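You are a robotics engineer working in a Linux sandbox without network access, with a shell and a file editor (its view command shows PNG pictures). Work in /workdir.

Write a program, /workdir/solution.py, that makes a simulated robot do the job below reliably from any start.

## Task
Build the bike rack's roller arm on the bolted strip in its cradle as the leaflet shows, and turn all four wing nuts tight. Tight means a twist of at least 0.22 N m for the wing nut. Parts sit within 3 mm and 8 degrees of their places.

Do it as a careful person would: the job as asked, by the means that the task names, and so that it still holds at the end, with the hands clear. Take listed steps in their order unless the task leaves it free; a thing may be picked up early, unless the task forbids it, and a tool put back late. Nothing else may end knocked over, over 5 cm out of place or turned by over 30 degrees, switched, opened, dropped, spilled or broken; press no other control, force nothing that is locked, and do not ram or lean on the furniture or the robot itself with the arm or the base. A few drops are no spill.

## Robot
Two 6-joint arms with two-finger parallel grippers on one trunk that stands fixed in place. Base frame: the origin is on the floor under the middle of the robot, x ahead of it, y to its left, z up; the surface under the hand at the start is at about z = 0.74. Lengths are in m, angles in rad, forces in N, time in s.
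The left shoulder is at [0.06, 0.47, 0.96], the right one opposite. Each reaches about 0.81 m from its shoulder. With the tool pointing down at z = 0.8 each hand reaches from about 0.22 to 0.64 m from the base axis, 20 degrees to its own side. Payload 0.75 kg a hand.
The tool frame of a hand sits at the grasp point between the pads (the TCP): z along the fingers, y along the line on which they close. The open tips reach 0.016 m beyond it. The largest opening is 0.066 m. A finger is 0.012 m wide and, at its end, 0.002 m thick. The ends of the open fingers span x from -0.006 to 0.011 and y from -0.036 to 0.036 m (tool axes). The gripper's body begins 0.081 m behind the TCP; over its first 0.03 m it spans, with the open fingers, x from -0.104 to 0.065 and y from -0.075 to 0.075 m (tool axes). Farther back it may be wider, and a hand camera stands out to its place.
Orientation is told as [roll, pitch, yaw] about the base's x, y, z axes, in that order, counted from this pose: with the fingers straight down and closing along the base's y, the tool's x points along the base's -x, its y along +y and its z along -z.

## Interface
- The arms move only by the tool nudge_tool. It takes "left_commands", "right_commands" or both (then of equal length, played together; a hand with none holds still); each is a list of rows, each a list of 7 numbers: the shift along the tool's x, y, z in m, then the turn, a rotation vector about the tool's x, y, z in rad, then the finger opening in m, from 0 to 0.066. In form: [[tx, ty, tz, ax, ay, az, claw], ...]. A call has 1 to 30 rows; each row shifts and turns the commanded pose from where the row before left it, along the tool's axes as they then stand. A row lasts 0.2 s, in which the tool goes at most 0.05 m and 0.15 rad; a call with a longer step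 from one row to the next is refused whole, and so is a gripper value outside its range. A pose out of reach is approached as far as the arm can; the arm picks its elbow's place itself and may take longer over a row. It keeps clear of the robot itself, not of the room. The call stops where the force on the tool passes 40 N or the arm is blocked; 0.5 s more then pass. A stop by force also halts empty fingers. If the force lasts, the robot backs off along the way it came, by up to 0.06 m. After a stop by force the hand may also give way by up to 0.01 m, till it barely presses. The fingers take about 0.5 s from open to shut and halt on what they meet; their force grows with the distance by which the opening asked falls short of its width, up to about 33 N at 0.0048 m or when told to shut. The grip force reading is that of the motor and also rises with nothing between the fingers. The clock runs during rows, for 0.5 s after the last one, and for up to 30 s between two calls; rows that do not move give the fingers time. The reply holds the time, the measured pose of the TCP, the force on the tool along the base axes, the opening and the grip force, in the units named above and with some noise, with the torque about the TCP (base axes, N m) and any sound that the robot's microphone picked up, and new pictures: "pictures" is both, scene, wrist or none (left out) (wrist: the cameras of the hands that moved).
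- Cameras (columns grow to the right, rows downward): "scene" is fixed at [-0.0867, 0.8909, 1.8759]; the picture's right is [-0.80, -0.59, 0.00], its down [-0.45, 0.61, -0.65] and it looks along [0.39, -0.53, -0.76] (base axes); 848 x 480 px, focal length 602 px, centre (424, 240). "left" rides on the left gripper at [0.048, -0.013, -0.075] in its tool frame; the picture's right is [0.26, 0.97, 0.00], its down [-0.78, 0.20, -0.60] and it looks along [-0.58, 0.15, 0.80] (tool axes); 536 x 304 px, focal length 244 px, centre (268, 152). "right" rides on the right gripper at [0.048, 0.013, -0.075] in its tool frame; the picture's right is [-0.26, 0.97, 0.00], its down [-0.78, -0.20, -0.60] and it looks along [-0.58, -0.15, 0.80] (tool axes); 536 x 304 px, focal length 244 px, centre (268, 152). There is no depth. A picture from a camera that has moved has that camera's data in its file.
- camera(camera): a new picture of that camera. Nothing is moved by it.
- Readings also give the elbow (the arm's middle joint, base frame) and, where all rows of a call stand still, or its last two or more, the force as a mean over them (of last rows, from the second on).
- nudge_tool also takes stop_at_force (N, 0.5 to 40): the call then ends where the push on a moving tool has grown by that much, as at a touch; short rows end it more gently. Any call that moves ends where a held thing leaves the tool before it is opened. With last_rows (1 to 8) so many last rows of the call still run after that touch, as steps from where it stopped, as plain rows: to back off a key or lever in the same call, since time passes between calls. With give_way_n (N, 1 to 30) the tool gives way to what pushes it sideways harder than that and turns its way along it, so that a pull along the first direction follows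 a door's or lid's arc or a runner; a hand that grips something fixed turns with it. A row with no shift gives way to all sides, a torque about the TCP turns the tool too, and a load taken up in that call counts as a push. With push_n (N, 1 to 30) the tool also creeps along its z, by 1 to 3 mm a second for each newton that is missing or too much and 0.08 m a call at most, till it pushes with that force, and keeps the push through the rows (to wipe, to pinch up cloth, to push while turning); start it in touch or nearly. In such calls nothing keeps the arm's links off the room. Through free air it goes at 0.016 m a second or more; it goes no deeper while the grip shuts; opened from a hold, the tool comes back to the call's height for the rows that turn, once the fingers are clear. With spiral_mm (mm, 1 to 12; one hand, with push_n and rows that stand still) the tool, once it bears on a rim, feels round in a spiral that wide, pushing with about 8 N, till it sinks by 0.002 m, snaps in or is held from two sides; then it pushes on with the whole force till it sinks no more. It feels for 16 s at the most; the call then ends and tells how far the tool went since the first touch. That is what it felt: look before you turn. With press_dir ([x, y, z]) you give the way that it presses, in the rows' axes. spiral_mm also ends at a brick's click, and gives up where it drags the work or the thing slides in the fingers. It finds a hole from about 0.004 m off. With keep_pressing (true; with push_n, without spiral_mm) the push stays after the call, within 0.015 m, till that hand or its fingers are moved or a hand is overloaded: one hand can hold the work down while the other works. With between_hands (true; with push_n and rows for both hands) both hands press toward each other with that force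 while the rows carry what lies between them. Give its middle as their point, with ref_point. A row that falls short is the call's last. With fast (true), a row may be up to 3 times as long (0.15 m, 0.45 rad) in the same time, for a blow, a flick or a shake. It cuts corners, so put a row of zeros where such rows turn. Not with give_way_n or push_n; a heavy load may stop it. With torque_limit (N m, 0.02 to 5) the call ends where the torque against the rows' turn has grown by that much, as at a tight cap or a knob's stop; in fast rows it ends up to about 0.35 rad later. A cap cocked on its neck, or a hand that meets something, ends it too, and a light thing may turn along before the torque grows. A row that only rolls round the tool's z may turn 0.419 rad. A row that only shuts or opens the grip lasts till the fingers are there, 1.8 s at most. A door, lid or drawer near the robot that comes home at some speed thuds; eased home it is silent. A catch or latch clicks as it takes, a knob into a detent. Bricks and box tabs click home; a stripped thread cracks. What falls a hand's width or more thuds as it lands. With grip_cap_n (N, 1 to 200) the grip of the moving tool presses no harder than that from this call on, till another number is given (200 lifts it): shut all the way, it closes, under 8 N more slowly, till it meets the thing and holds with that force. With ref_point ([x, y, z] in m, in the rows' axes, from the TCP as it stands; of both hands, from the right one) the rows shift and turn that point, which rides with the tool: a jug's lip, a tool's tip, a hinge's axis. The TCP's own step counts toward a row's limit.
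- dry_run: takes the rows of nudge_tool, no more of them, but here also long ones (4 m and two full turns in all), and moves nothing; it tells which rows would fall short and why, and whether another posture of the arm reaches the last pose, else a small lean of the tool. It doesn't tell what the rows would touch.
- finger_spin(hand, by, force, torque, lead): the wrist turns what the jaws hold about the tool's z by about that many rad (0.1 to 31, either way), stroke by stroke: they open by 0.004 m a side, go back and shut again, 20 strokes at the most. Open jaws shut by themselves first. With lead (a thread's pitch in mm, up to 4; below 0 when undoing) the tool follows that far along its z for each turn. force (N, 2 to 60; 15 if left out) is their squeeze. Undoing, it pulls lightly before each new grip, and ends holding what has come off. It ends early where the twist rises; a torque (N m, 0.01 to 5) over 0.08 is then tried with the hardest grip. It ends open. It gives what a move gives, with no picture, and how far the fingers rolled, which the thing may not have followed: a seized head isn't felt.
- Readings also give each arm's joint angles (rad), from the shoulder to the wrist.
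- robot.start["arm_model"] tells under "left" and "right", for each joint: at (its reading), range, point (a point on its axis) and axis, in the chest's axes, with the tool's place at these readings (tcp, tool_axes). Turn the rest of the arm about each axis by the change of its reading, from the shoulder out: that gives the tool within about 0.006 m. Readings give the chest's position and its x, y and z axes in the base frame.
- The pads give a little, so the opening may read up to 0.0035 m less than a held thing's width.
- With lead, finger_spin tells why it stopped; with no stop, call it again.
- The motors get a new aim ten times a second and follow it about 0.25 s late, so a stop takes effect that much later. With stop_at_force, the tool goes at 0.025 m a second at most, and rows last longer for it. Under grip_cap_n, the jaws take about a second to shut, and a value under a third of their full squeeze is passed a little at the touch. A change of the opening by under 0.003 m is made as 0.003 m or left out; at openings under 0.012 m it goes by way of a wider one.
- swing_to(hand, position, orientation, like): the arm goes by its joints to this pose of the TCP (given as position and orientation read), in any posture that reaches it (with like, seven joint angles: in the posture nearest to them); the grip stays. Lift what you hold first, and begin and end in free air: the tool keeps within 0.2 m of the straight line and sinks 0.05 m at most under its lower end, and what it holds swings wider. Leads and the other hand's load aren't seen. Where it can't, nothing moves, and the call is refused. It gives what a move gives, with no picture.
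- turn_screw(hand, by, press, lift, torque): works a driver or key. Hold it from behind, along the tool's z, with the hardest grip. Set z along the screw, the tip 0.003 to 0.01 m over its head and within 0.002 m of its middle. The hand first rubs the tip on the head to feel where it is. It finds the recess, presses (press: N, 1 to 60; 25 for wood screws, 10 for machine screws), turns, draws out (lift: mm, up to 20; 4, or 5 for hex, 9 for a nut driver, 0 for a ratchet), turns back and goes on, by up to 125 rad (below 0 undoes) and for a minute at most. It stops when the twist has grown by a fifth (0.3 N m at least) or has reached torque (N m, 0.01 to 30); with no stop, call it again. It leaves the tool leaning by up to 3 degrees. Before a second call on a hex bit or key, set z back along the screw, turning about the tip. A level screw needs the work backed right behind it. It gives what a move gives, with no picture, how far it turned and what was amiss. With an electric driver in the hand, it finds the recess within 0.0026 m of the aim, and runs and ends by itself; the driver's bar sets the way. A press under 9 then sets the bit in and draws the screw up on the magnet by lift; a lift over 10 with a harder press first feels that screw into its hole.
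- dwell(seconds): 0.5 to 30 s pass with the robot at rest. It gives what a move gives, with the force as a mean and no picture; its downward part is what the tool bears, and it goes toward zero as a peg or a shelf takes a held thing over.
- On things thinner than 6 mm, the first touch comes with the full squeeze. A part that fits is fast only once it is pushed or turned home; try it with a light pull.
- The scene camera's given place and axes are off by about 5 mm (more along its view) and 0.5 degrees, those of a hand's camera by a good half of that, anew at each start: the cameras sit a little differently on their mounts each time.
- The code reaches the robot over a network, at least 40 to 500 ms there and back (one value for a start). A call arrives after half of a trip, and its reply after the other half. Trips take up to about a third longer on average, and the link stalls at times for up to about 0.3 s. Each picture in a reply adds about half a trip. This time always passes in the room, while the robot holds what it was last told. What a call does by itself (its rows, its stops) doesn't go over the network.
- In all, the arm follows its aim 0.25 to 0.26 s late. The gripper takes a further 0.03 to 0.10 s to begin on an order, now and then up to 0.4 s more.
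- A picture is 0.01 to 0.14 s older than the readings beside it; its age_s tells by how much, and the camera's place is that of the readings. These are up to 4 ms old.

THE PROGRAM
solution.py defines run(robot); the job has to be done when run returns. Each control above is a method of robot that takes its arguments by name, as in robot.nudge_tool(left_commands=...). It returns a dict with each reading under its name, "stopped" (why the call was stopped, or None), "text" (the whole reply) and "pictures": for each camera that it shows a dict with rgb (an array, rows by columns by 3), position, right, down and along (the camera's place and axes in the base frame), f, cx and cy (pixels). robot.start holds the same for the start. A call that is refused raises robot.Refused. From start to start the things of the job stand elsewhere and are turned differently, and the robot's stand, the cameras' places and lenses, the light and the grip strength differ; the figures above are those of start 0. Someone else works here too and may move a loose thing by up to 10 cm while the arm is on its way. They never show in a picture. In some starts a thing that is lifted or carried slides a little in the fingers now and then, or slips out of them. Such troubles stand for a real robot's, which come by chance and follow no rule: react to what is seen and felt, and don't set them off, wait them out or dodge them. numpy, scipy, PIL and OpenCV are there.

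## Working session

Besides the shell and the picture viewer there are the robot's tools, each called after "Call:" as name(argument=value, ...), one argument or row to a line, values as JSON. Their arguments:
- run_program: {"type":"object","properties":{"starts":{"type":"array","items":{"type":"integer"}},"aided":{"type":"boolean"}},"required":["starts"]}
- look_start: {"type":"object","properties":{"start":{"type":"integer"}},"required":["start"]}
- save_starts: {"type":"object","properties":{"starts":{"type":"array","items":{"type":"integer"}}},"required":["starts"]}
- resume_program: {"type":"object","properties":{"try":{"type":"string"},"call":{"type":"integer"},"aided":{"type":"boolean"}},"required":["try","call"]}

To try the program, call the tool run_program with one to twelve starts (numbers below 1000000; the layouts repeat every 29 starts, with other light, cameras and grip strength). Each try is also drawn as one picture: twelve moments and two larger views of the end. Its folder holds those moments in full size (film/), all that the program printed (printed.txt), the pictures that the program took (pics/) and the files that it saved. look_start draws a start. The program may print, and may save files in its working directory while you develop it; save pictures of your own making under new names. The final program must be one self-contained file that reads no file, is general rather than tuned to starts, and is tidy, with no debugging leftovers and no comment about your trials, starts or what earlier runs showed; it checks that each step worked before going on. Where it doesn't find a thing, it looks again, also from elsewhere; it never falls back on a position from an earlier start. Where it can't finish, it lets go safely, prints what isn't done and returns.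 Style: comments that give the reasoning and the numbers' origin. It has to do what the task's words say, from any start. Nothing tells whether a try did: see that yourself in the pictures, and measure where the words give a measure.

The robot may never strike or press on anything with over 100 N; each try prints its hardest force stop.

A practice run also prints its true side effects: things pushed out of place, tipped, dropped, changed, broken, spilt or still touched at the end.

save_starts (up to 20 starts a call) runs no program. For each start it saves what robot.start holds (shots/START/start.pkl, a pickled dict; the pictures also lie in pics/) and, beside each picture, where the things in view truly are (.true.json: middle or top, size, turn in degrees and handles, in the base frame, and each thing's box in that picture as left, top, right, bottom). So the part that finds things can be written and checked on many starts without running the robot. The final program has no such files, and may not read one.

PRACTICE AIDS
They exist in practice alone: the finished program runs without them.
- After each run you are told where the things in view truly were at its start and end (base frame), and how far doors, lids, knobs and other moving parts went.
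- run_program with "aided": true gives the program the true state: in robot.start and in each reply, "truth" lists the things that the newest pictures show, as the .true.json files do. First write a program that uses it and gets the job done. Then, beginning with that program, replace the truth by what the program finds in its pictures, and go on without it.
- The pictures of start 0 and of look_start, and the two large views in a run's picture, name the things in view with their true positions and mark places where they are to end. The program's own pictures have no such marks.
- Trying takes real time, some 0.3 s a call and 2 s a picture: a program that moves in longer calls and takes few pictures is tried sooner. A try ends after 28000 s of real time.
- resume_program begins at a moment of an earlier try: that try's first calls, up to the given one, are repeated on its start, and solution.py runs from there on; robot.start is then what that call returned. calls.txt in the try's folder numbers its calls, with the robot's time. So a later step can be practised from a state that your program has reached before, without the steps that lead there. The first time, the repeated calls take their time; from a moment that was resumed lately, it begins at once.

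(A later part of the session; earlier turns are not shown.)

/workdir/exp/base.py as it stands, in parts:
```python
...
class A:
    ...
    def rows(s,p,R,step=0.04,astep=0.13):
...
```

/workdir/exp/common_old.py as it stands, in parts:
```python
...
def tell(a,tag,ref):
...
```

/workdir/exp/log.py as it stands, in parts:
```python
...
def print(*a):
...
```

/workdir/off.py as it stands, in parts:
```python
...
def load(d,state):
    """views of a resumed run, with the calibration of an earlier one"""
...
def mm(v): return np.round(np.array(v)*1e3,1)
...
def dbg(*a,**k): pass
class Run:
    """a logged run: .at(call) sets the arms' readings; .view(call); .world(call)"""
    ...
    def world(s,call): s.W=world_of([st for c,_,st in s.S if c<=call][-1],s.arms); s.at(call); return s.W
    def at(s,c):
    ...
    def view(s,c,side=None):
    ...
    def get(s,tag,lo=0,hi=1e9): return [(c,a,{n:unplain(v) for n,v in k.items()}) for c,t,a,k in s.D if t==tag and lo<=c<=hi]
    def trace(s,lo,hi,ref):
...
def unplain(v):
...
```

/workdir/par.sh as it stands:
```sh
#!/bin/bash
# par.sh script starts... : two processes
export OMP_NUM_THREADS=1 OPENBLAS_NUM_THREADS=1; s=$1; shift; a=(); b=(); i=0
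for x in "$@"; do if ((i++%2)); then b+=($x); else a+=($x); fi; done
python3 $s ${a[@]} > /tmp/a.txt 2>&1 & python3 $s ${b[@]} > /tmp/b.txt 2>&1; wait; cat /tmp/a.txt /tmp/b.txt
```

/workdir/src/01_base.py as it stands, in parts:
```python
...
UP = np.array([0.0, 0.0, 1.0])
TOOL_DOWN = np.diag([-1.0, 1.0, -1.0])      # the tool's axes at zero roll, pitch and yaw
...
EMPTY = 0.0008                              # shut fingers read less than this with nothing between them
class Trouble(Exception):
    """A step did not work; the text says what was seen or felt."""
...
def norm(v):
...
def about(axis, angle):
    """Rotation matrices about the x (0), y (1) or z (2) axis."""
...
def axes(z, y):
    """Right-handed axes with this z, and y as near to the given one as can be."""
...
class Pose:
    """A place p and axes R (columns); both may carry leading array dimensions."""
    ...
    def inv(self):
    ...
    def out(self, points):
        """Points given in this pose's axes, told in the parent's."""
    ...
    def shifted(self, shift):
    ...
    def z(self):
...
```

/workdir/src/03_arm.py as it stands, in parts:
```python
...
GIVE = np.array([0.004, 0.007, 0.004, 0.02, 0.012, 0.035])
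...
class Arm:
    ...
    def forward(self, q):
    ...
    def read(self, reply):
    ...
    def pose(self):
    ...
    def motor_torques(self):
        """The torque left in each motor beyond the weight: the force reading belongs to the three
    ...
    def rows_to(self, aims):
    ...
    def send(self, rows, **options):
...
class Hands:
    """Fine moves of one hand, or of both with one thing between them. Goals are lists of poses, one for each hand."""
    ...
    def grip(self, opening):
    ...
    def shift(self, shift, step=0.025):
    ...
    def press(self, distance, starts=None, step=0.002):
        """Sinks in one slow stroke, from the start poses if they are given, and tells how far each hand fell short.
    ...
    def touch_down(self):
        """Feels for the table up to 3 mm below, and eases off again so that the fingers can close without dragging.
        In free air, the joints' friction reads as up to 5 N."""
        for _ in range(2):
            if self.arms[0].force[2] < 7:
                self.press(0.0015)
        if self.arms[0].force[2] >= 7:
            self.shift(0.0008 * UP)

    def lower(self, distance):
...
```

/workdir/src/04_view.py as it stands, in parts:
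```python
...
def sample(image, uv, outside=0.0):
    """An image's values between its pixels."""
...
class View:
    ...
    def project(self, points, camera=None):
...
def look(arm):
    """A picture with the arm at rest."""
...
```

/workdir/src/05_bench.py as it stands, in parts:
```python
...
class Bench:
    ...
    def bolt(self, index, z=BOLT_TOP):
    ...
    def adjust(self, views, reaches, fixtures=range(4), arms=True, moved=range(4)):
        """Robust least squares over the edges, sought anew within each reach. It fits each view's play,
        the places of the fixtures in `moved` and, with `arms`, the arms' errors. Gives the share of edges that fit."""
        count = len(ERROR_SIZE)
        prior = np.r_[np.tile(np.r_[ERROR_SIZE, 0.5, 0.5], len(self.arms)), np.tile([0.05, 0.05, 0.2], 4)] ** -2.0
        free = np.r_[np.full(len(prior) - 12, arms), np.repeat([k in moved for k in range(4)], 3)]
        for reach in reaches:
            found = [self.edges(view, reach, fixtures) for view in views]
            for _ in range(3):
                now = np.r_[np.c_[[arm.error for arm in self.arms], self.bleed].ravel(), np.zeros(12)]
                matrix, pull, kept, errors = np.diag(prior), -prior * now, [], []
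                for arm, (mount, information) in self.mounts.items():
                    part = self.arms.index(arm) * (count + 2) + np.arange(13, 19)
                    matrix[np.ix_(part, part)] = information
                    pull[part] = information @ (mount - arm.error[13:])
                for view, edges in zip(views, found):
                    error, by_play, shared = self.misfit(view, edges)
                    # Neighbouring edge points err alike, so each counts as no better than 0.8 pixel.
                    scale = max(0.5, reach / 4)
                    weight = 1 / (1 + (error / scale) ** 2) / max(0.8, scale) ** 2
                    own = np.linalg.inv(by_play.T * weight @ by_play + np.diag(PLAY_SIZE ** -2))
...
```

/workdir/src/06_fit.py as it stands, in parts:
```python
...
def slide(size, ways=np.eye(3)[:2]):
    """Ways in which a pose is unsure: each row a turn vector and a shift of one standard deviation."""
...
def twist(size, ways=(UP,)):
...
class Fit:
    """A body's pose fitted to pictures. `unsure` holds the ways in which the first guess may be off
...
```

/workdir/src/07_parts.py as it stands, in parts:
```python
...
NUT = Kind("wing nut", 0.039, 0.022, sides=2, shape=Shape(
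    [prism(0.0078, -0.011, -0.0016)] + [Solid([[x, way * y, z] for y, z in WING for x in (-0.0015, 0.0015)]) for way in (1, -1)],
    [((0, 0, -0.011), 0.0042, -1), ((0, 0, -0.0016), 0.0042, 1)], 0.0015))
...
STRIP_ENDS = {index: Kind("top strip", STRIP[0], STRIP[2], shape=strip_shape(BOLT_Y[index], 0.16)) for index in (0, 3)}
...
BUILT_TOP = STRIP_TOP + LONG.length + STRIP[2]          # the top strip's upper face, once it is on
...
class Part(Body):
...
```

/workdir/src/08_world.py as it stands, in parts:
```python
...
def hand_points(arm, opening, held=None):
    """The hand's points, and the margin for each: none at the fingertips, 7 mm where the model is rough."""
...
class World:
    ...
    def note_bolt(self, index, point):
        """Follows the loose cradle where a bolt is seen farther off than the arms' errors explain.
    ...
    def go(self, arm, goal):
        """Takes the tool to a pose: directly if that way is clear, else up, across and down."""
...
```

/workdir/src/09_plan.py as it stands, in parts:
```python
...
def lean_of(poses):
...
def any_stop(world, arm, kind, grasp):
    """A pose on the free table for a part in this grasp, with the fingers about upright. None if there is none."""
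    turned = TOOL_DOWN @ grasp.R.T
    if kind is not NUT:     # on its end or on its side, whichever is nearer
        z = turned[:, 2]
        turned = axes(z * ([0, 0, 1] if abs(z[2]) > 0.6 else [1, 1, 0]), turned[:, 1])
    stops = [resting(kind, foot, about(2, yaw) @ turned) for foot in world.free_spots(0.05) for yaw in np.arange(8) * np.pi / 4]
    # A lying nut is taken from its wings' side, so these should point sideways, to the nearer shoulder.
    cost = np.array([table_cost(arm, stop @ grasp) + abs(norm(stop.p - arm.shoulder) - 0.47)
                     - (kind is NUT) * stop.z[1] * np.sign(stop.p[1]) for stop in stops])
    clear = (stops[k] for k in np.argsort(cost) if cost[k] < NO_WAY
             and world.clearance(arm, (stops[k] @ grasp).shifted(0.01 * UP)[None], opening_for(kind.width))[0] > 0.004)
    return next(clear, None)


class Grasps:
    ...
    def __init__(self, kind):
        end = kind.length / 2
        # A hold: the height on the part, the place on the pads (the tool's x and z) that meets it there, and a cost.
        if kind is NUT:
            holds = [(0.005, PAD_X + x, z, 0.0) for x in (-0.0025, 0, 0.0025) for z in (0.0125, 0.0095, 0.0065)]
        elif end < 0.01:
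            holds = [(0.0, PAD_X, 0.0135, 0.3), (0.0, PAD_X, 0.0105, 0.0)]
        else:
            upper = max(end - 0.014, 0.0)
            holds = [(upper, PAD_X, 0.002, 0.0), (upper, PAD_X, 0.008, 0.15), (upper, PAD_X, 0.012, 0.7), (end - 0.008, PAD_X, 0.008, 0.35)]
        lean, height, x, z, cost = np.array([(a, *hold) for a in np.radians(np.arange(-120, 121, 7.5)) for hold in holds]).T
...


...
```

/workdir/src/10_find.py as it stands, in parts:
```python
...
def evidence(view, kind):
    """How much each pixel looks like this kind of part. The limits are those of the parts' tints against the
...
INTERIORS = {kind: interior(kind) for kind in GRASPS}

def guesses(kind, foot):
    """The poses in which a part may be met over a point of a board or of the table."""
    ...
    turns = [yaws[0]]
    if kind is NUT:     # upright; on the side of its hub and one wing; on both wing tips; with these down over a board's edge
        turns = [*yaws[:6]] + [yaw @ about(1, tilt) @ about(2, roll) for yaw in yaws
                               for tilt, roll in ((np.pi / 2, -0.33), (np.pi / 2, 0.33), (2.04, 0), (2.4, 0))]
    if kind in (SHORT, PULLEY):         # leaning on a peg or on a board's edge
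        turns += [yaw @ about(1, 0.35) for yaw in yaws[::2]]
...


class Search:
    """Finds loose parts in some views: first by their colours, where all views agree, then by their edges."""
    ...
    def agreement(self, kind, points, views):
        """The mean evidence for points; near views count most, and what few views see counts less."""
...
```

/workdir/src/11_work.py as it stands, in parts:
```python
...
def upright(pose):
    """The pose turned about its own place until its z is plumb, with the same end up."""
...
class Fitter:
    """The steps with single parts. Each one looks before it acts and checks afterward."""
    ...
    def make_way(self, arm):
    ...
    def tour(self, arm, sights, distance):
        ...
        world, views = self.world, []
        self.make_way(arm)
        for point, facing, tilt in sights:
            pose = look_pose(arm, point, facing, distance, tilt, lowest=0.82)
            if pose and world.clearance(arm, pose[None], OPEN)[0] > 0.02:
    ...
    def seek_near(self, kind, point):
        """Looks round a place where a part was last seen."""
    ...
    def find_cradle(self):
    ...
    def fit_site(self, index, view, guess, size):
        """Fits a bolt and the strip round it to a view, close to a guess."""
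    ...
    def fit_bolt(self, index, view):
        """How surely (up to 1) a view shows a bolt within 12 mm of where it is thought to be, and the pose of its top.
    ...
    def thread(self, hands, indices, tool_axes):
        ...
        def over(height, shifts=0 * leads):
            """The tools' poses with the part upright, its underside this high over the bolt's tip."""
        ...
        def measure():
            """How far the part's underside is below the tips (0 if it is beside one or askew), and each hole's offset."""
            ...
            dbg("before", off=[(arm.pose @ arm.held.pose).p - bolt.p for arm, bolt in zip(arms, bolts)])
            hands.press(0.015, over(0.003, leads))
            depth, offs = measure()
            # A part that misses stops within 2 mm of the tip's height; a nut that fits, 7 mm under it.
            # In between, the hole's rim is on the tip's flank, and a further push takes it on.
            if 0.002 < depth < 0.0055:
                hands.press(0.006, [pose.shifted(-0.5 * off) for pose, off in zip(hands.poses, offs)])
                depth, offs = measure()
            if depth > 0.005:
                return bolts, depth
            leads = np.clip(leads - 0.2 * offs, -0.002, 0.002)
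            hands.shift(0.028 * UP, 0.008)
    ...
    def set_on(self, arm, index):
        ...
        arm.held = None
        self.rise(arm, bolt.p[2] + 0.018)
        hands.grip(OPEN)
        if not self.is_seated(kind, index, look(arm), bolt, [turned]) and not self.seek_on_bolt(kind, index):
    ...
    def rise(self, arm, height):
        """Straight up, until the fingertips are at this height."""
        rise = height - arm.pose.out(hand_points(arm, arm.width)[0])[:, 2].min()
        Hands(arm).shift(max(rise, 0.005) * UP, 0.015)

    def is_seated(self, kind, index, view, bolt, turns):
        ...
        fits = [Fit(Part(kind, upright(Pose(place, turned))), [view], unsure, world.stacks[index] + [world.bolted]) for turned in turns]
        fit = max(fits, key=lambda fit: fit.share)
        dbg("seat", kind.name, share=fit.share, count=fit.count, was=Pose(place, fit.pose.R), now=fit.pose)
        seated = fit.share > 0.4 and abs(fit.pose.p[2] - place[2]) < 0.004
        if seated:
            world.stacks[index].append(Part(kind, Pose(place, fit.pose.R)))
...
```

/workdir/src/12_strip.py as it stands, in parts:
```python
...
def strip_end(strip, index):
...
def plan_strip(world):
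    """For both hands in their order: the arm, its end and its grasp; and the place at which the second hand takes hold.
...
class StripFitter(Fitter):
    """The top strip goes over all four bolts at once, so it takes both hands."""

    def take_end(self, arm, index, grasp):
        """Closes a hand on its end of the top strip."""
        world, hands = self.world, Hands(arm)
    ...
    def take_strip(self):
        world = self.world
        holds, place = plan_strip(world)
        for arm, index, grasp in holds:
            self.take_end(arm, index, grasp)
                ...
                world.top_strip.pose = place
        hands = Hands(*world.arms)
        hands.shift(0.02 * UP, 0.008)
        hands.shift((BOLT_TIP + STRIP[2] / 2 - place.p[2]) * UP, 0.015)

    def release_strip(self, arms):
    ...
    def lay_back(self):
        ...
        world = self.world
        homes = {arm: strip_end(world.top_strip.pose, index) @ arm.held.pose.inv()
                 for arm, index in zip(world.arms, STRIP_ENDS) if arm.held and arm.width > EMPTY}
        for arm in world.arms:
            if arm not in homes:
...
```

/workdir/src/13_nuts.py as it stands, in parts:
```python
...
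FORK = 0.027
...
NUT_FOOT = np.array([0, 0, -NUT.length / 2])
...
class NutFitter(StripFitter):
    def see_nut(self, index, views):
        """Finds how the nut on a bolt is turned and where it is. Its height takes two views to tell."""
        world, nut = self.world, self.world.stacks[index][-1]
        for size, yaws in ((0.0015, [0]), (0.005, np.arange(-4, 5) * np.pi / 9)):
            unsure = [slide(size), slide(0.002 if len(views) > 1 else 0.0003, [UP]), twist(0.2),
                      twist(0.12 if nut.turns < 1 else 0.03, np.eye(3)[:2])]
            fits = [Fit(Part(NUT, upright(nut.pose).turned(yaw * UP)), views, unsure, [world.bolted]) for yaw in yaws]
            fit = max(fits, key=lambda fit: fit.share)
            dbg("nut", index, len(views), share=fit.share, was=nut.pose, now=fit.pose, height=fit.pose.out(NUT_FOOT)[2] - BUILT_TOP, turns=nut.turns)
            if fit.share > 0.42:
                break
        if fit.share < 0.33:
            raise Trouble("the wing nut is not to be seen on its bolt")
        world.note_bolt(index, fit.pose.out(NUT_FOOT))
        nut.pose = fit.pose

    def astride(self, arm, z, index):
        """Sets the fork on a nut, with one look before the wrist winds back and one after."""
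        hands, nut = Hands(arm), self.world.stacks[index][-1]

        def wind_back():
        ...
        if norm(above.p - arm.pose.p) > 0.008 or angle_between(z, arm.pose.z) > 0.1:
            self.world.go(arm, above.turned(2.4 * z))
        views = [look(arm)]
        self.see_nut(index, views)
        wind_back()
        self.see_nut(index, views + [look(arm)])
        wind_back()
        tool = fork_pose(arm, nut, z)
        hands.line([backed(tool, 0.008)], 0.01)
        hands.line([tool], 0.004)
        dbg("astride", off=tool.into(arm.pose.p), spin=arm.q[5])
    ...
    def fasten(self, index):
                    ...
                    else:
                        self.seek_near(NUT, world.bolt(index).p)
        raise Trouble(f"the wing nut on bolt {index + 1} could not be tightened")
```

```bash
cd /workdir; python3 d.py 025_start6 nut,trouble,stroke,seat 1195 1262 | cut -c1-150; python3 d.py 025_start3 move,trouble,closed,"at grasp" 440 1010 | cut -c1-135
```

```text
1196 nut 1 1 share=0.39 now=[-0.0 0.5 -0.0][1 -0 -1] height=[2.9] turns=4.00
1196 nut 1 1 share=0.40 now=[0.1 0.7 0.0][1 0 -3] height=[2.9] turns=4.00
1198 nut 1 2 share=0.41 now=[0.1 -0.4 -0.7][0 -0 2] height=[2.2] turns=4.00
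1198 nut 1 2 share=0.41 now=[0.1 -0.4 -0.7][0 -0 2] height=[2.2] turns=4.00
1204 stroke spin=-1.18 2.85 torque=-0.08 stopped=
1208 nut 1 1 share=0.40 now=[0.3 0.2 0.0][2 -0 -10] height=[1.6] turns=4.50
1208 nut 1 1 share=0.39 now=[0.3 0.2 0.0][2 -0 -10] height=[1.6] turns=4.50
1210 nut 1 2 share=0.43 now=[-0.2 -0.1 0.4][-1 1 0] height=[2.0] turns=4.50
1216 stroke spin=-1.01 2.84 torque=-0.07 stopped=
1219 nut 1 1 share=0.52 now=[-0.5 -0.5 -0.0][0 -0 -10] height=[1.4] turns=4.97
1221 nut 1 2 share=0.47 now=[-0.1 0.1 0.3][-0 -0 0] height=[1.7] turns=4.97
1227 stroke spin=-1.03 2.83 torque=-0.05 stopped=
1231 nut 1 1 share=0.29 now=[1.4 1.1 0.0][1 -1 -5] height=[1.1] turns=5.44
1231 nut 1 1 share=0.30 now=[1.4 1.1 -0.0][1 -1 -5] height=[1.1] turns=5.44
1231 trouble the wing nut is not to be seen on its bolt
1235 nut 1 1 share=0.29 now=[1.2 0.9 0.0][0 -0 -5] height=[1.1] turns=5.44
1235 nut 1 1 share=0.32 now=[0.4 1.1 0.0][-0 -0 -18] height=[1.1] turns=5.44
1235 trouble the wing nut is not to be seen on its bolt
1239 nut 1 1 share=0.30 now=[1.3 0.7 0.0][0 0 -5] height=[1.1] turns=5.44
1239 nut 1 1 share=0.39 now=[0.3 0.0 0.0][1 -1 -11] height=[1.1] turns=5.44
1241 nut 1 2 share=0.43 now=[0.0 -0.1 -0.1][-1 1 0] height=[1.0] turns=5.44
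1247 stroke spin=-1.02 2.84 torque=-0.07 stopped=
1250 nut 1 1 share=0.50 now=[0.1 -0.2 -0.0][-0 1 -9] height=[0.4] turns=5.91
1252 nut 1 2 share=0.48 now=[-0.1 0.1 0.1][-1 -0 1] height=[0.5] turns=5.91
1256 stroke spin=-1.06 0.05 torque=-0.10 stopped=stopped in row 24 (r
445 closed width=[38.1] off=[0.4 1.2 -0.1]
470 move wing nut 0 left cost=0.82 at=[0.522 0.468 0.757]t90 stop=None tool=[0.515 0.476 0.765]t127
476 move wing nut 0 left cost=1.17 at=[0.523 0.470 0.756]t90 stop=None tool=[0.516 0.480 0.768]t127
484 at grasp off=[1.5 -0.7 0.8] tool=[0.519 0.479 0.768]t125
485 closed width=[37.7] expected=[39.0]
523 trouble the wing nut is not to be seen on its bolt
536 move wing nut 0 left cost=2.61 at=[0.408 0.443 0.757]t90 stop=[0.418 0.268 0.753]t26 tool=[0.403 0.434 0.768]t157
548 at grasp off=[-2.2 -0.6 -0.3] tool=[0.406 0.433 0.771]t156
549 closed width=[37.7] expected=[39.0]
563 move wing nut 0 left cost=0.00 at=[0.414 0.263 0.751]t0 stop=None tool=[0.409 0.261 0.762]t180
572 at grasp off=[-0.3 -1.2 -1.4] tool=[0.408 0.262 0.762]t180
573 closed width=[37.7] expected=[39.0]
677 trouble the wing nut is not to be seen on its bolt
690 move wing nut 0 right cost=3.15 at=[0.353 -0.437 0.748]t90 stop=[0.361 -0.184 0.748]t90 tool=[0.355 -0.445 0.758]t180
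699 at grasp off=[-0.3 -0.2 0.3] tool=[0.354 -0.445 0.758]t180
700 closed width=[9.9] expected=[16.0]
714 move wing nut 0 left cost=3.22 at=[0.441 0.200 0.748]t90 stop=[0.361 0.166 0.751]t100 tool=[0.436 0.207 0.759]t166
725 at grasp off=[2.4 2.6 -3.8] tool=[0.437 0.203 0.759]t167
726 trouble the fingers met something on their way to a wing nut
727 move wing nut 0 right cost=3.39 at=[0.652 -0.367 0.748]t90 stop=[0.361 -0.084 0.754]t90 tool=[0.653 -0.360 0.759]t160
737 at grasp off=[-1.5 -1.0 1.7] tool=[0.651 -0.360 0.759]t157
738 closed width=[13.3] expected=[16.0]
752 move wing nut 0 left cost=4.22 at=[0.441 0.196 0.748]t90 stop=[0.361 0.166 0.751]t100 tool=[0.436 0.203 0.759]t166
763 at grasp off=[0.7 4.7 -4.9] tool=[0.436 0.203 0.759]t166
764 trouble the fingers met something on their way to a wing nut
765 move wing nut 0 right cost=4.28 at=[0.366 -0.086 0.748]t90 stop=[0.361 0.066 0.753]t26 tool=[0.368 -0.096 0.759]t170
776 at grasp off=[3.2 3.3 -5.8] tool=[0.365 -0.095 0.759]t170
777 trouble the fingers met something on their way to a wing nut
778 move wing nut 0 right cost=4.37 at=[0.363 -0.186 0.748]t90 stop=[0.361 0.066 0.753]t26 tool=[0.364 -0.195 0.759]t170
788 at grasp off=[2.1 1.3 -3.2] tool=[0.363 -0.195 0.759]t170
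789 closed width=[24.8] expected=[39.0]
791 trouble the fingers closed to 0.0510 m on a wing nut
792 move wing nut 0 right cost=5.14 at=[0.364 -0.086 0.748]t90 stop=[0.361 0.066 0.753]t26 tool=[0.365 -0.095 0.759]t170
803 at grasp off=[2.1 -0.7 -3.3] tool=[0.365 -0.095 0.759]t170
804 closed width=[9.5] expected=[39.0]
806 trouble the fingers closed to 0.0513 m on a wing nut
807 move wing nut 0 left cost=5.22 at=[0.441 0.196 0.748]t90 stop=[0.361 0.166 0.751]t100 tool=[0.436 0.203 0.759]t166
817 at grasp off=[2.6 1.3 -2.3] tool=[0.437 0.203 0.759]t166
818 closed width=[9.5] expected=[16.0]
831 move wing nut 0 right cost=5.25 at=[0.361 -0.186 0.748]t90 stop=[0.361 0.066 0.753]t26 tool=[0.363 -0.195 0.759]t170
843 move wing nut 0 right cost=2.87 at=[0.367 -0.187 0.746]t119 stop=[0.411 0.066 0.753]t26 tool=[0.369 -0.201 0.755]t143
853 at grasp off=[2.4 3.7 -2.9] tool=[0.368 -0.201 0.755]t143
854 trouble the fingers met something on their way to a wing nut
855 move wing nut 0 right cost=4.10 at=[0.365 -0.187 0.746]t119 stop=[0.361 0.016 0.747]t119 tool=[0.367 -0.181 0.759]t180
863 at grasp off=[-0.0 0.2 0.6] tool=[0.369 -0.181 0.759]t177
864 closed width=[9.9] expected=[16.0]
877 move wing nut 0 left cost=3.15 at=[0.361 0.012 0.748]t90 stop=None tool=[0.359 0.023 0.758]t127
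888 at grasp off=[-5.8 -1.3 1.2] tool=[0.360 0.018 0.760]t127
889 trouble the fingers met something on their way to a wing nut
890 move wing nut 0 left cost=5.96 at=[0.368 0.171 0.746]t117 stop=[0.411 0.066 0.753]t26 tool=[0.367 0.183 0.755]t145
902 at grasp off=[5.4 -1.9 -2.4] tool=[0.363 0.180 0.754]t143
903 trouble the fingers met something on their way to a wing nut
904 move wing nut 0 right cost=5.98 at=[0.364 -0.086 0.748]t90 stop=[0.361 0.066 0.753]t26 tool=[0.365 -0.095 0.759]t170
916 move wing nut 0 right cost=3.10 at=[0.376 -0.079 0.746]t120 stop=[0.361 -0.184 0.746]t120 tool=[0.375 -0.073 0.759]t180
924 at grasp off=[0.3 1.0 0.6] tool=[0.375 -0.073 0.759]t177
925 closed width=[9.9] expected=[16.0]
937 move wing nut 0 right cost=4.47 at=[0.361 -0.185 0.748]t90 stop=[0.361 0.066 0.753]t26 tool=[0.362 -0.194 0.760]t169
946 at grasp off=[0.7 0.4 -4.3] tool=[0.360 -0.194 0.760]t170
947 closed width=[9.5] expected=[39.0]
949 trouble the fingers closed to 0.0513 m on a wing nut
950 move wing nut 0 right cost=5.30 at=[0.359 -0.185 0.748]t90 stop=[0.361 0.066 0.753]t26 tool=[0.360 -0.194 0.759]t170
961 move wing nut 0 right cost=2.50 at=[0.372 -0.175 0.748]t90 stop=[0.361 0.066 0.753]t26 tool=[0.378 -0.182 0.759]t170
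971 at grasp off=[1.1 2.6 -7.1] tool=[0.377 -0.183 0.759]t170
972 trouble the fingers met something on their way to a wing nut
973 move wing nut 0 right cost=3.47 at=[0.372 -0.175 0.748]t90 stop=[0.361 0.066 0.753]t26 tool=[0.377 -0.183 0.759]t170
982 at grasp off=[2.2 1.4 -6.4] tool=[0.377 -0.183 0.759]t171
983 trouble the fingers met something on their way to a wing nut
984 move wing nut 0 right cost=4.42 at=[0.372 -0.175 0.748]t90 stop=[0.361 0.066 0.753]t26 tool=[0.377 -0.183 0.759]t171
994 at grasp off=[0.5 0.9 -5.7] tool=[0.377 -0.183 0.759]t171
995 trouble the fingers met something on their way to a wing nut
```

```bash
cd /workdir; python3 - <<'E'
from off import *
R=Run('025_start3')
for c,n in ((725,7),(971,7),(888,7),(804,8),(789,7),(902,7)):
    k=R.get('at grasp',c-1,c)[0][2]['tool']; R.world(c); print(); R.trace(c-n+2,c,k.p)
E
```

```text
720 l [-3.6  2.9 17.4] F [-5.8  3.5  1.9] T [ 0.01 -0.08 -0.02] w 27.9 4 
721 l [-1.8  0.9  7.7] F [-5.  4.  3.] T [ 0.17  0.14 -0.1 ] w 27.9 2 
722 l [0.1 0.2 4.5] F [-5.4  3.9  3.4] T [0.1  0.23 0.04] w 27.9 1 
723 l [ 1.4 -1.1  1. ] F [-0.8  0.5  4.5] T [0.15 0.23 0.01] w 27.9 1 
724 l [ 1.5 -1.1  0.9] F [-2.8  2.7  8.8] T [0.16 0.3  0.07] w 27.9 1 
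725 l [ 2.1 -1.4  4.5] F [ 4.1 -3.1 -6.6] T [-0.12 -0.13  0.05] w 27.9 1 

966 r [ 5.8 -1.4 18.5] F [1.5 0.  3.1] T [-0.15  0.13  0.09] w 51.0 4 
967 r [ 0.1 -0.6  7.6] F [1.8 0.5 2.8] T [-0.15  0.1   0.11] w 51.0 2 
968 r [-0.9 -1.2  1.5] F [-5.4 -4.2  2.9] T [-0.08  0.06  0.1 ] w 51.0 1 
969 r [-0.8 -1.1  1.1] F [-5.9 -5.6  5.6] T [-0.11  0.06  0.05] w 50.7 1 
970 r [-0.6 -1.1  1. ] F [-6.9 -7.4  7.8] T [-0.1   0.02  0.08] w 50.7 1 
971 r [2.8 1.8 6.8] F [ 7.2  6.  -5.2] T [-0.16  0.1   0.06] w 51.0 1 

883 l [-1.2 15.2 11. ] F [-3.3  4.2  4.5] T [-0.16  0.02 -0.17] w 51.0 4 
884 l [-1.7  5.1  4.3] F [-3.1  4.6  3.6] T [-0.15  0.02 -0.18] w 51.0 2 
885 l [0.4 2.7 2.4] F [-4.1  5.6  4.1] T [-0.28  0.08 -0.02] w 51.0 1 
886 l [1.9 0.7 2.7] F [-4.1  4.9  6.1] T [ 0.12 -0.02 -0.09] w 51.0 1 
887 l [ 2.8 -0.7  2.6] F [-5.2 10.2 12.3] T [ 0.05  0.26 -0.08] w 51.0 1 
888 l [-1.5 -4.6  3.7] F [ 1.7 -0.7 -7.6] T [-0.2   0.02 -0.08] w 51.0 1 

798 r [2.1 0.4 7.5] F [2.  0.7 2.4] T [-0.14  0.12  0.08] w 51.0 2 
799 r [0.4 0.2 3.3] F [1.7 0.6 2.8] T [-0.02  0.18  0.  ] w 51.0 1 
800 r [-0.9  0.7  1.1] F [1.7 1.2 2.9] T [-0.04  0.21  0.01] w 51.0 1 
801 r [-0.8  0.6  0.6] F [ 0.1 -0.7  5.9] T [-0.1   0.09 -0.07] w 50.7 1 
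802 r [-0.5  0.8  0.7] F [-0.8 -2.2 10. ] T [-0.2  -0.03 -0.07] w 50.7 1 
803 r [-0.3  1.7  3.6] F [ 3.3  2.8 -5.4] T [ 0.05 -0.21  0.05] w 51.0 1 
804 r [0.4 3.1 6.4] F [ 2.7  2.2 -0.1] T [ 0.12 -0.1  -0.06] w 9.5 1 

784 r [ 0.2 -2.   6.8] F [-5.6 -3.1  2.1] T [ 0.11 -0.16 -0.03] w 50.7 2 
785 r [-0.1  1.   2.4] F [-2.  -1.9  3.5] T [-0.15  0.16  0.09] w 50.7 1 
786 r [-0.2  1.3  0.6] F [-6.4 -4.2  2.9] T [ 0.12 -0.17 -0.09] w 50.7 1 
787 r [-0.   1.3  0.5] F [-7.1 -4.9  8. ] T [-0.1   0.05 -0.07] w 50.3 1 
788 r [1.6 1.6 3.3] F [ 2.6  1.8 -6. ] T [-0.04 -0.06  0.07] w 50.7 1 
789 r [1.6 3.6 6. ] F [0.5 0.7 0.2] T [0.05 0.04 0.  ] w 24.8 1 

897 l [-1.  12.1 14.8] F [-3.8  2.3  4.7] T [-0.13  0.09 -0.17] w 51.0 4 
898 l [-0.2  5.3  5.8] F [-4.4  2.4  3.8] T [ 0.11 -0.05 -0.04] w 51.0 2 
899 l [0.9 2.3 3. ] F [-4.   2.3  4.1] T [ 0.03  0.   -0.06] w 51.0 1 
900 l [1.2 0.9 1.3] F [-4.2  8.1 12.3] T [-0.17  0.61 -0.47] w 51.7 1 
901 l [ 2.4 -0.1  1.4] F [-3.9  7.9 13.6] T [-0.12  0.51 -0.25] w 51.7 1 
902 l [ 2.  -2.8  5.2] F [ 2.   0.1 -6.9] T [-0.2   0.16 -0.04] w 51.0 1 
```

```bash
cd /workdir; cat > t58.py <<'E'
from off import *
import sys
for d in sorted(sum([glob.glob('runs/%s*'%a) for a in sys.argv[1:]],[])):
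    name=d.split('/')[1]; D,S=pickle.load(open(d+'/dbg.pkl','rb')); cur=None; print(name)
    def flush():
        if cur: print('  '+cur)
    for c,t,a,k in D:
        k={n:unplain(v) for n,v in k.items()}
        if t=='move':
            flush(); cur=None
            if a[0]=='wing nut':
                p=k['at']; cur='%d b%d %s c%.1f t%.0f r%.0f z%.0f lean%.0f>%s'%(c,a[1],a[2][0],k['cost'],np.degrees(np.arccos(p.z[2])),np.degrees(np.arcsin(abs(p.R[2,1]))),(p.p[2]-.74)*1e3,np.degrees(lean_of(k['tool'])),'t%.0f'%np.degrees(np.arccos(k['stop'].z[2])) if k['stop'] else 'B')
        elif cur and t=='at grasp': cur+=' off%.0f'%(1e3*norm(k['off']))
        elif cur and t=='closed': cur+=' w%.0f/%.0f'%(k['width']*1e3,k['expected']*1e3)
        elif cur and t=='pressed': cur+=' d%.1f'%(k['depth']*1e3)
        elif cur and t=='seat': cur+=' s%.2f'%k['share']
        elif cur and t=='trouble': cur+=' !'+a[0][4:22]
    flush()
E
python3 t58.py 022 024 025_start2
```

```text
022_start1
  0 b0 r c1.2 t0 r0 z20 lean0>t0 off1 w38/39
  23 b0 l c0.2 t0 r0 z11 lean0>B off2 w38/39 d5.8 s0.56
  49 b1 r c2.2 t111 r1 z7 lean44>t14 off2 w38/39
  78 b1 l c0.3 t0 r0 z11 lean15>B off3 w38/39 d3.7 d2.1 d3.7 d5.2 s0.62
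  140 b2 l c3.1 t90 r1 z17 lean0>t90
  145 b2 l c2.4 t90 r11 z17 lean13>t26 off1 w38/39
  170 b2 r c0.4 t0 r0 z11 lean15>B off1 w38/39 d6.6 s0.54
  201 b3 l c3.4 t142 r0 z7 lean0>t142 off1 w10/16
024_start2
  432 b0 l c1.5 t90 r0 z17 lean53>B
  438 b0 l c2.0 t90 r11 z17 lean30>t14 off2 w38/39
  464 b0 l c0.1 t0 r0 z11 lean0>B off1 w38/39 d8.1 s0.65
  593 b3 r c1.2 t75 r4 z10 lean38>B off2 w38/39 d2.6 d7.0 s0.63 !ve was stopped: st !ve was stopped: st
  809 b1 r c1.9 t98 r2 z16 lean31>t14 off0 !ve was stopped: st
  823 b1 r c2.9 t98 r1 z16 lean31>t14
  834 b1 r c2.2 t90 r9 z17 lean30>t14
  837 b1 r c2.8 t90 r10 z16 lean8>t26
  842 b1 r c3.4 t90 r16 z16 lean10>t100 off4 w9/16
  866 b1 l c4.0 t119 r1 z6 lean22>t107 off4 w10/16
  891 b1 l c4.6 t119 r1 z6 lean0>t119 off2 w11/16
  914 b1 r c4.8 t90 r15 z7 lean10>t90 off2 !ve was stopped: st
  928 b1 r c5.8 t90 r17 z7 lean10>t90 off3 w10/16
  953 b1 l c2.9 t90 r14 z7 lean53>B off1 w37/39 d1.5 d1.0 d0.6 d7.6 s0.61 !lt is not to be se s0.51 !wing nut is not to s0.46 !lt is not to be se !lt is not to be se
024_start3
024_start4
025_start2
  434 b0 l c1.5 t90 r0 z17 lean53>B off4 w38/39 d7.4 s0.59
  592 b3 r c1.2 t75 r3 z10 lean38>B off3 w38/39 d7.4 s0.60
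  752 b1 r c1.9 t98 r2 z16 lean31>t14
  757 b1 r c1.4 t90 r10 z16 lean53>B off4 w38/39 d4.4 d5.7 s0.57
  915 b2 l c4.0 t119 r1 z6 lean22>t107 off2 w9/16
  941 b2 l c4.0 t117 r0 z6 lean35>t26 off6 !fingers met someth
  954 b2 l c5.1 t118 r1 z6 lean36>t26 off3 w38/39
  978 b2 r c1.2 t0 r0 z11 lean23>B off1 w38/39 d0.9 d6.0 s0.61
```

```bash
cd /workdir; cat > t59.py <<'E'
# nut-on vs bare bolt
from off import *
import sys
for name in sys.argv[1:]:
    R=Run(name); rows=[]; done=set()
    ev=[(c,a[0]) for c,a,k in R.get('nut')][::5]+[(c,None) for c,a,k in R.get('seat') if a[0]=='wing nut']+[(c,a[0]) for c,a,k in R.get('bolt') if R.world(c).strip_on and not any(0<c-c2<8 for c2,_,_ in R.get('bolt'))]
    if name=='025_start3': ev+=[(c,0) for c,a,k in R.get('nut')]
    for c,i in ev:
        if c in done: continue
        done.add(c); W=R.world(c); v=R.view(c); v.arm.held=None
        if i is None: k=R.get('seat',c,c)[0][2]; i=int(np.argmin([norm(W.bolt(j).p-k['now'].p) for j in range(4)]))
        b=W.bolt(i); T=[t for t in v.truth or [] if t['name']=='wing nut' and norm((t['centre']-b.p)[:2])<.014 and .87<t['centre'][2]<.892]
        z=T[0]['centre'][2] if T else .887
        W.stacks=[[p for p in s if p.kind is not NUT] for s in W.stacks]
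        site=Fitter(W).fit_site(i,v,b,.002)
        fits=[Fit(Part(NUT,Pose((*b.p[:2],z),about(2,y))),[v],[slide(.0015),slide(.0007,[UP]),twist(.2),twist(.06,np.eye(3)[:2])],[W.bolted],600) for y in np.arange(8)*np.pi/8]
        f=max(fits,key=lambda f:f.share); bare=Fitter(W).fit_bolt(i,v)
        S=Search(W,[v]); S.open[v]=v.free; col=S.agreement(NUT,f.pose.out(INTERIORS[NUT]),[v]).mean()
        rows.append((bool(T),f.share,np.median([g.share for g in fits]),bare[0],col,c))
    for p in(True,False):
        x=np.array([r[1:] for r in rows if r[0]==p])
        if len(x): print(name,p,len(x),'share',np.percentile(x[:,0],[0,10,50,90,100]).round(2),'med',np.percentile(x[:,1],[0,50,100]).round(2),'bare',np.percentile(x[:,2],[0,10,50,90,100]).round(2),'col',np.percentile(x[:,3],[0,10,50,90,100]).round(2))
E
./par.sh t59.py 025_start2 025_start6 025_start3 024_start2 022_start1
```

```text
025_start2 True 27 share [0.45 0.48 0.54 0.59 0.61] med [0.28 0.35 0.43] bare [0.32 0.38 0.44 0.59 0.67] col [0.5  0.59 0.76 0.83 0.89]
025_start2 False 4 share [0.16 0.17 0.2  0.23 0.24] med [0.12 0.15 0.2 ] bare [0.44 0.47 0.54 0.56 0.57] col [0.26 0.34 0.57 0.68 0.7 ]
025_start3 True 1 share [0.59 0.59 0.59 0.59 0.59] med [0.31 0.31 0.31] bare [0.63 0.63 0.63 0.63 0.63] col [0.82 0.82 0.82 0.82 0.82]
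025_start3 False 16 share [0.15 0.18 0.28 0.32 0.32] med [0.11 0.23 0.27] bare [0.37 0.41 0.57 0.63 0.67] col [0.11 0.12 0.33 0.49 0.55]
022_start1 True 3 share [0.54 0.55 0.58 0.64 0.65] med [0.25 0.37 0.44] bare [0.52 0.54 0.62 0.67 0.68] col [0.74 0.74 0.74 0.87 0.91]
022_start1 False 4 share [0.16 0.16 0.17 0.21 0.23] med [0.13 0.14 0.15] bare [0.56 0.59 0.69 0.72 0.72] col [0.19 0.2  0.34 0.44 0.44]
025_start6 True 24 share [0.37 0.4  0.49 0.62 0.64] med [0.22 0.3  0.41] bare [0.33 0.4  0.49 0.55 0.64] col [0.46 0.62 0.72 0.79 0.82]
025_start6 False 7 share [0.15 0.15 0.19 0.31 0.35] med [0.09 0.13 0.24] bare [0.27 0.4  0.53 0.62 0.68] col [0.12 0.15 0.48 0.56 0.58]
024_start2 True 28 share [0.24 0.25 0.4  0.59 0.65] med [0.19 0.26 0.47] bare [0.37 0.41 0.5  0.62 0.65] col [0.19 0.28 0.58 0.78 0.82]
024_start2 False 3 share [0.14 0.14 0.16 0.21 0.22] med [0.12 0.12 0.19] bare [0.56 0.57 0.58 0.59 0.59] col [0.06 0.15 0.47 0.56 0.59]
```

```bash
cd /workdir; python3 d.py 025_start4 "strip plan,trouble,strip found,closed" 630 900 | cut -c1-200; python3 - <<'E'
from off import *
R=Run('025_start4'); W=R.world(740)
for c in range(738,len(R.L)):
    A=R.at(c); T=[(t['centre'],t['yaw'],t['tilt']) for t in R.L[c][2].get('truth') or [] if t['name']=='top strip']
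    print(c,*[(a.side[0],mm(a.pose.p).round().tolist(),a.force.round().tolist(),float(mm(a.width)),len(R.L[c][1][a.side+'_commands'])) for a in A],T,(R.L[c][2]['stopped'] or '')[:50])
    if c>756: break
print(W.top_strip.pose.p)
E
```

```text
639 strip plan cost=1.93 now=[-5.0 0.0 0.0][0 0 -3] turned=[-27.00 -90.00 0.00 0.00] [-20.60 -90.00 30.00 -5.00]
648 closed width=[37.5] off=[0.2 -1.7 0.3]
658 closed width=[38.4] off=[1.5 1.1 0.6]
743 trouble the top strip does not go onto its bolt
746 trouble a move was stopped: stopped in row 7 (left hand): the force on the tool passed its limit at 40 N (the readings are from after the stop); the commanded pose is now the measured one
747 trouble a move was stopped: stopped in row 5 (left hand): the force on the tool passed its limit at 40 N (the readings are from after the stop); the commanded pose is now the measured one
748 trouble a move was stopped: stopped in row 4 (left hand): the force on the tool passed its limit at 40 N (the readings are from after the stop); the commanded pose is now the measured one
749 trouble a move was stopped: stopped in row 4 (left hand): the force on the tool passed its limit at 40 N (the readings are from after the stop); the commanded pose is now the measured one
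738 ('l', [517.0, 355.0, 907.0], [15.0, -2.0, -3.0], 37.7, 1) ('r', [520.0, -124.0, 902.0], [13.0, 4.0, -1.0], 38.0, 1) [([0.522, 0.134, 0.897], -90.0, 9)] 
739 ('l', [517.0, 355.0, 905.0], [14.0, -2.0, -1.0], 37.7, 1) ('r', [519.0, -124.0, 896.0], [15.0, 5.0, 0.0], 38.0, 1) [([0.521, 0.135, 0.894], -90.0, 9)] 
740 ('l', [517.0, 356.0, 900.0], [5.0, 0.0, 15.0], 37.7, 8) ('r', [520.0, -123.0, 896.0], [3.0, -2.0, 12.0], 38.0, 8) [([0.521, 0.135, 0.892], -90.0, 7)] 
741 ('l', [517.0, 356.0, 900.0], [4.0, 0.0, 16.0], 37.7, 1) [([0.522, 0.135, 0.892], -90.0, 7)] 
742 ('r', [520.0, -123.0, 896.0], [1.0, -2.0, 11.0], 38.0, 1) [([0.522, 0.135, 0.892], -90.0, 7)] 
743 ('l', [518.0, 355.0, 939.0], [-0.0, 1.0, -6.0], 37.7, 4) ('r', [519.0, -124.0, 929.0], [1.0, -1.0, -6.0], 37.8, 4) [([0.522, 0.135, 0.927], -90.0, 6)] 
744 ('l', [519.0, 356.0, 912.0], [2.0, 1.0, 3.0], 37.7, 4) ('r', [521.0, -123.0, 902.0], [2.0, -0.0, 3.0], 37.8, 4) [([0.524, 0.135, 0.901], -90.0, 6)] 
745 ('l', [596.0, 328.0, 905.0], [-9.0, 2.0, -1.0], 38.0, 7) ('r', [594.0, -147.0, 894.0], [-10.0, -3.0, -0.0], 38.5, 7) [([0.589, 0.111, 0.881], -89.0, 12)] 
746 ('l', [618.0, 323.0, 881.0], [-12.0, 2.0, -1.0], 37.6, 8) ('r', [613.0, -152.0, 835.0], [-12.0, -4.0, 1.0], 37.7, 8) [([0.614, 0.104, 0.85], -90.0, 7)] stopped in row 7 (left hand): the force on the too
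747 ('l', [623.0, 320.0, 878.0], [12.0, -2.0, -2.0], 37.6, 6) ('r', [610.0, -153.0, 809.0], [-11.0, -4.0, -2.0], 37.8, 6) [([0.616, 0.102, 0.835], -91.0, 9)] stopped in row 5 (left hand): the force on the too
748 ('l', [622.0, 318.0, 884.0], [-7.0, 1.0, -2.0], 37.5, 6) ('r', [604.0, -152.0, 790.0], [11.0, 4.0, -1.0], 37.8, 6) [([0.613, 0.102, 0.83], -92.0, 12)] stopped in row 4 (left hand): the force on the too
749 ('l', [620.0, 311.0, 891.0], [-0.0, -1.0, 1.0], 37.6, 7) ('r', [598.0, -152.0, 770.0], [22.0, 8.0, -7.0], 37.8, 7) [([0.608, 0.098, 0.823], -92.0, 15)] stopped in row 4 (left hand): the force on the too
750 ('l', [620.0, 309.0, 888.0], [-22.0, 4.0, 3.0], 37.7, 7) ('r', [595.0, -152.0, 762.0], [9.0, 5.0, -5.0], 37.8, 7) [([0.606, 0.097, 0.818], -93.0, 16)] 
751 ('l', [622.0, 310.0, 883.0], [14.0, -6.0, -3.0], 37.6, 3) ('r', [596.0, -153.0, 761.0], [20.0, 8.0, -1.0], 37.8, 3) [([0.61, 0.097, 0.816], -93.0, 16)] 
752 ('l', [622.0, 316.0, 888.0], [-5.0, 1.0, -3.0], 56.6, 1) ('r', [594.0, -154.0, 761.0], [-4.0, -2.0, -1.0], 55.9, 1) [([0.641, 0.102, 0.779], -95.0, 121)] 
753 ('l', [616.0, 318.0, 928.0], [3.0, -0.0, -2.0], 56.6, 3) [([0.65, 0.101, 0.762], -100.0, 177)] 
754 ('l', [616.0, 317.0, 934.0], [-3.0, 1.0, -2.0], 65.6, 1) [([0.65, 0.101, 0.762], -100.0, 177)] 
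755 ('r', [592.0, -155.0, 818.0], [4.0, 2.0, -6.0], 55.8, 5) [([0.644, 0.101, 0.762], -101.0, 177)] 
756 ('r', [594.0, -155.0, 823.0], [18.0, 7.0, -4.0], 65.8, 1) [([0.644, 0.101, 0.762], -101.0, 177)] 
757 ('l', [607.0, 319.0, 958.0], [1.0, -0.0, -3.0], 65.6, 2) [([0.644, 0.101, 0.762], -101.0, 177)] 
[0.6189 0.1077 0.7685]
```

```bash
cd /workdir; python3 - <<'E'
def sub(p,a,b):
    s=open(p).read(); assert s.count(a)==1,(p,a[:50],s.count(a)); open(p,'w').write(s.replace(a,b))
sub('src/03_arm.py','''        """Feels for the table up to 3 mm below, and eases off again so that the fingers can close without dragging.
        In free air, the joints' friction reads as up to 5 N."""
        for _ in range(2):
            if self.arms[0].force[2] < 7:
                self.press(0.0015)
        if self.arms[0].force[2] >= 7:
            self.shift(0.0008 * UP)
''','''        """Feels for the table up to 3 mm below. In free air, the joints' friction reads as up to 5 N.
        It then only eases the motors: a step back up would make the hand jump."""
        arm = self.arms[0]
        for _ in range(2):
            if arm.force[2] < 7:
                self.press(0.0015)
        if arm.force[2] > 9:
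            arm.send(arm.rows_to(arm.forward(arm.q + 0.4 * GIVE * arm.motor_torques())[None]))
''')
sub('src/09_plan.py',"upper = max(end - 0.014, 0.0)","upper = max(end - 0.014, 0.003)")
sub('src/09_plan.py','''    turned = TOOL_DOWN @ grasp.R.T
    if kind is not NUT:     # on its end or on its side, whichever is nearer
        z = turned[:, 2]
        turned = axes(z * ([0, 0, 1] if abs(z[2]) > 0.6 else [1, 1, 0]), turned[:, 1])
''','''    turned = TOOL_DOWN @ grasp.R.T
    if kind is NUT:         # on its foot, if a lean of the hand gets it there
        leaning = about(1, np.linspace(-0.7, 0.7, 9)) @ turned
        turned = leaning[leaning[:, 2, 2].argmax()] if leaning[:, 2, 2].max() > 0.85 else turned
    else:                   # on its end or on its side, whichever is nearer
        z = turned[:, 2]
        turned = axes(z * ([0, 0, 1] if abs(z[2]) > 0.6 else [1, 1, 0]), turned[:, 1])
''')
sub('src/10_find.py','''    if kind is NUT:     # upright; on the side of its hub and one wing; on both wing tips; with these down over a board's edge
        turns = [*yaws[:6]] + [yaw @ about(1, tilt) @ about(2, roll) for yaw in yaws
                               for tilt, roll in ((np.pi / 2, -0.33), (np.pi / 2, 0.33), (2.04, 0), (2.4, 0))]
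''','''    if kind is NUT:     # upright; on a wing's edge; on the side of its hub and one wing; on both wing tips; with these down over a board's edge
        turns = [*yaws[:6]] + [yaw @ about(1, tilt) @ about(2, roll) for yaw in yaws for tilt, roll in
                               ((0.8, np.pi / 2), (np.pi / 2, -0.33), (np.pi / 2, 0.33), (2.04, 0), (2.4, 0))]
''')
sub('src/11_work.py','''            hands.press(0.015, over(0.003, leads))
            depth, offs = measure()
            # A part that misses stops within 2 mm of the tip's height; a nut that fits, 7 mm under it.
            # In between, the hole's rim is on the tip's flank, and a further push takes it on.
            if 0.002 < depth < 0.0055:
                hands.press(0.006, [pose.shifted(-0.5 * off) for pose, off in zip(hands.poses, offs)])
                depth, offs = measure()
            if depth > 0.005:
                return bolts, depth
''','''            # A part that misses stops within 2 mm of the tip's height; a nut that fits, 5 to 8 mm under it. In between,
            # the hole's rim is on the tip's flank, and a further push takes it on. Pushed hard, a nut spins out of the fingers.
            push, least, most = (0.013, 0.0045, 0.0095) if arms[0].held.kind is NUT else (0.015, 0.0055, 0.03)
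            hands.press(push, over(0.003, leads))
            depth, offs = measure()
            if 0.002 < depth < least:
                hands.press(push - 0.009, [pose.shifted(-0.5 * off) for pose, off in zip(hands.poses, offs)])
                depth, offs = measure()
            if least < depth < most:
                return bolts, depth
''')
sub('src/11_work.py','''        self.rise(arm, bolt.p[2] + 0.018)
''','''        self.rise(arm, bolt.p[2] + (0.026 if kind is NUT else 0.018))
''')
sub('src/11_work.py','''        rise = height - arm.pose.out(hand_points(arm, arm.width)[0])[:, 2].min()
        Hands(arm).shift(max(rise, 0.005) * UP, 0.015)
''','''        for _ in range(3):
            rise = height - arm.pose.out(hand_points(arm, arm.width)[0])[:, 2].min()
            if rise > 0.003:
                Hands(arm).shift(rise * UP, 0.015)
''')
sub('src/11_work.py','''        fit = max(fits, key=lambda fit: fit.share)
        dbg("seat", kind.name, share=fit.share, count=fit.count, was=Pose(place, fit.pose.R), now=fit.pose)
        seated = fit.share > 0.4 and abs(fit.pose.p[2] - place[2]) < 0.004
''','''        fit = max(fits, key=lambda fit: fit.share)
        dbg("seat", kind.name, share=fit.share, count=fit.count, was=Pose(place, fit.pose.R), now=fit.pose)
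        seated = (nut_score(fit, [view]) > 0.52 if kind is NUT else fit.share > 0.4) and abs(fit.pose.p[2] - place[2]) < 0.004
''')
sub('src/10_find.py','''def guesses(kind, foot):''','''def nut_score(fit, views):
    """How surely a fit on the top strip shows a nut: over 0.53 for a nut, under 0.47 for the bare bolt."""
    inside = fit.pose.out(INTERIORS[NUT])
    return fit.share + 0.3 * np.mean([sample(evidence(view, NUT).astype(np.float32), view.project(inside)).mean() for view in views])


def guesses(kind, foot):''')
p='src/13_nuts.py'; s=open(p).read()
a=s.index("    def see_nut("); b=s.index("    def astride(")
s=s[:a]+'''    def see_nut(self, index, views):
        """Finds how the nut on a bolt is turned and where it is, and tells how surely. Its height takes two views to tell."""
        world, nut, best = self.world, self.world.stacks[index][-1], 0
        start = upright(nut.pose)
        # Sought widely, the wings also fit the strip's edges; so such a fit needs a higher score.
        for size, yaws, least in ((0.0015, [0], 0.45), (0.0015, np.arange(1, 9) * np.pi / 9, 0.5), (0.005, np.arange(9) * np.pi / 9, 0.62)):
            unsure = [slide(size), slide(0.002 if len(views) > 1 else 0.0003, [UP]), twist(0.2),
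                      twist(0.12 if nut.turns < 1 else 0.03, np.eye(3)[:2])]
            fit = max((Fit(Part(NUT, start.turned(yaw * UP)), views, unsure, [world.bolted]) for yaw in yaws), key=lambda fit: fit.share)
            score = nut_score(fit, views)
            dbg("nut", index, len(views), share=fit.share, score=score, was=start, now=fit.pose, height=fit.pose.out(NUT_FOOT)[2] - BUILT_TOP, turns=nut.turns)
            if score > max(least, best + 0.04):
                best, nut.pose = score, fit.pose
            if best > 0.6:
                world.note_bolt(index, nut.pose.out(NUT_FOOT))
                break
        return best

'''+s[b:]
open(p,'w').write(s)
sub(p,'''            self.world.go(arm, above.turned(2.4 * z))
        views = [look(arm)]
        self.see_nut(index, views)
        wind_back()
        self.see_nut(index, views + [look(arm)])
''','''            self.world.go(arm, above.turned(2.4 * z))
        if arm.opening != FORK:
            hands.grip(FORK)
        views = [look(arm)]
        self.see_nut(index, views)
        wind_back()
        if self.see_nut(index, views + [look(arm)]) < (0.5 if nut.turns < 2 else 0.45):
            raise Trouble("the wing nut is not to be seen on its bolt")
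''')
sub(p,'''        self.make_way(arm)
        hands.grip(FORK)
''','''        self.make_way(arm)
''')
sub(p,'''                    else:
                        self.seek_near(NUT, world.bolt(index).p)
''','''                    else:
                        self.seek_near(NUT, world.bolt(index).p)
                elif attempt:
                    self.find_cradle()
''')
p='src/12_strip.py'
sub(p,'''        hands = Hands(*world.arms)
        hands.shift(0.02 * UP, 0.008)
''','''        hands = Hands(*world.arms)
        self.homes = dict(zip(world.arms, hands.poses))
        hands.shift(0.02 * UP, 0.008)
''')
sub(p,'''        homes = {arm: strip_end(world.top_strip.pose, index) @ arm.held.pose.inv()
                 for arm, index in zip(world.arms, STRIP_ENDS) if arm.held and arm.width > EMPTY}
''','''        homes = {arm: home for arm, home in self.homes.items() if arm.held and arm.width > EMPTY}
''')
sub(p,'''        holds, place = plan_strip(world)
''','''        self.homes = {}
        holds, place = plan_strip(world)
''')
sub(p,'''    """The top strip goes over all four bolts at once, so it takes both hands."""
''','''    """The top strip goes over all four bolts at once, so it takes both hands."""

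    homes = {}          # the poses from which the hands lifted it
''')
E
./b.sh full
```

```text
built full
```

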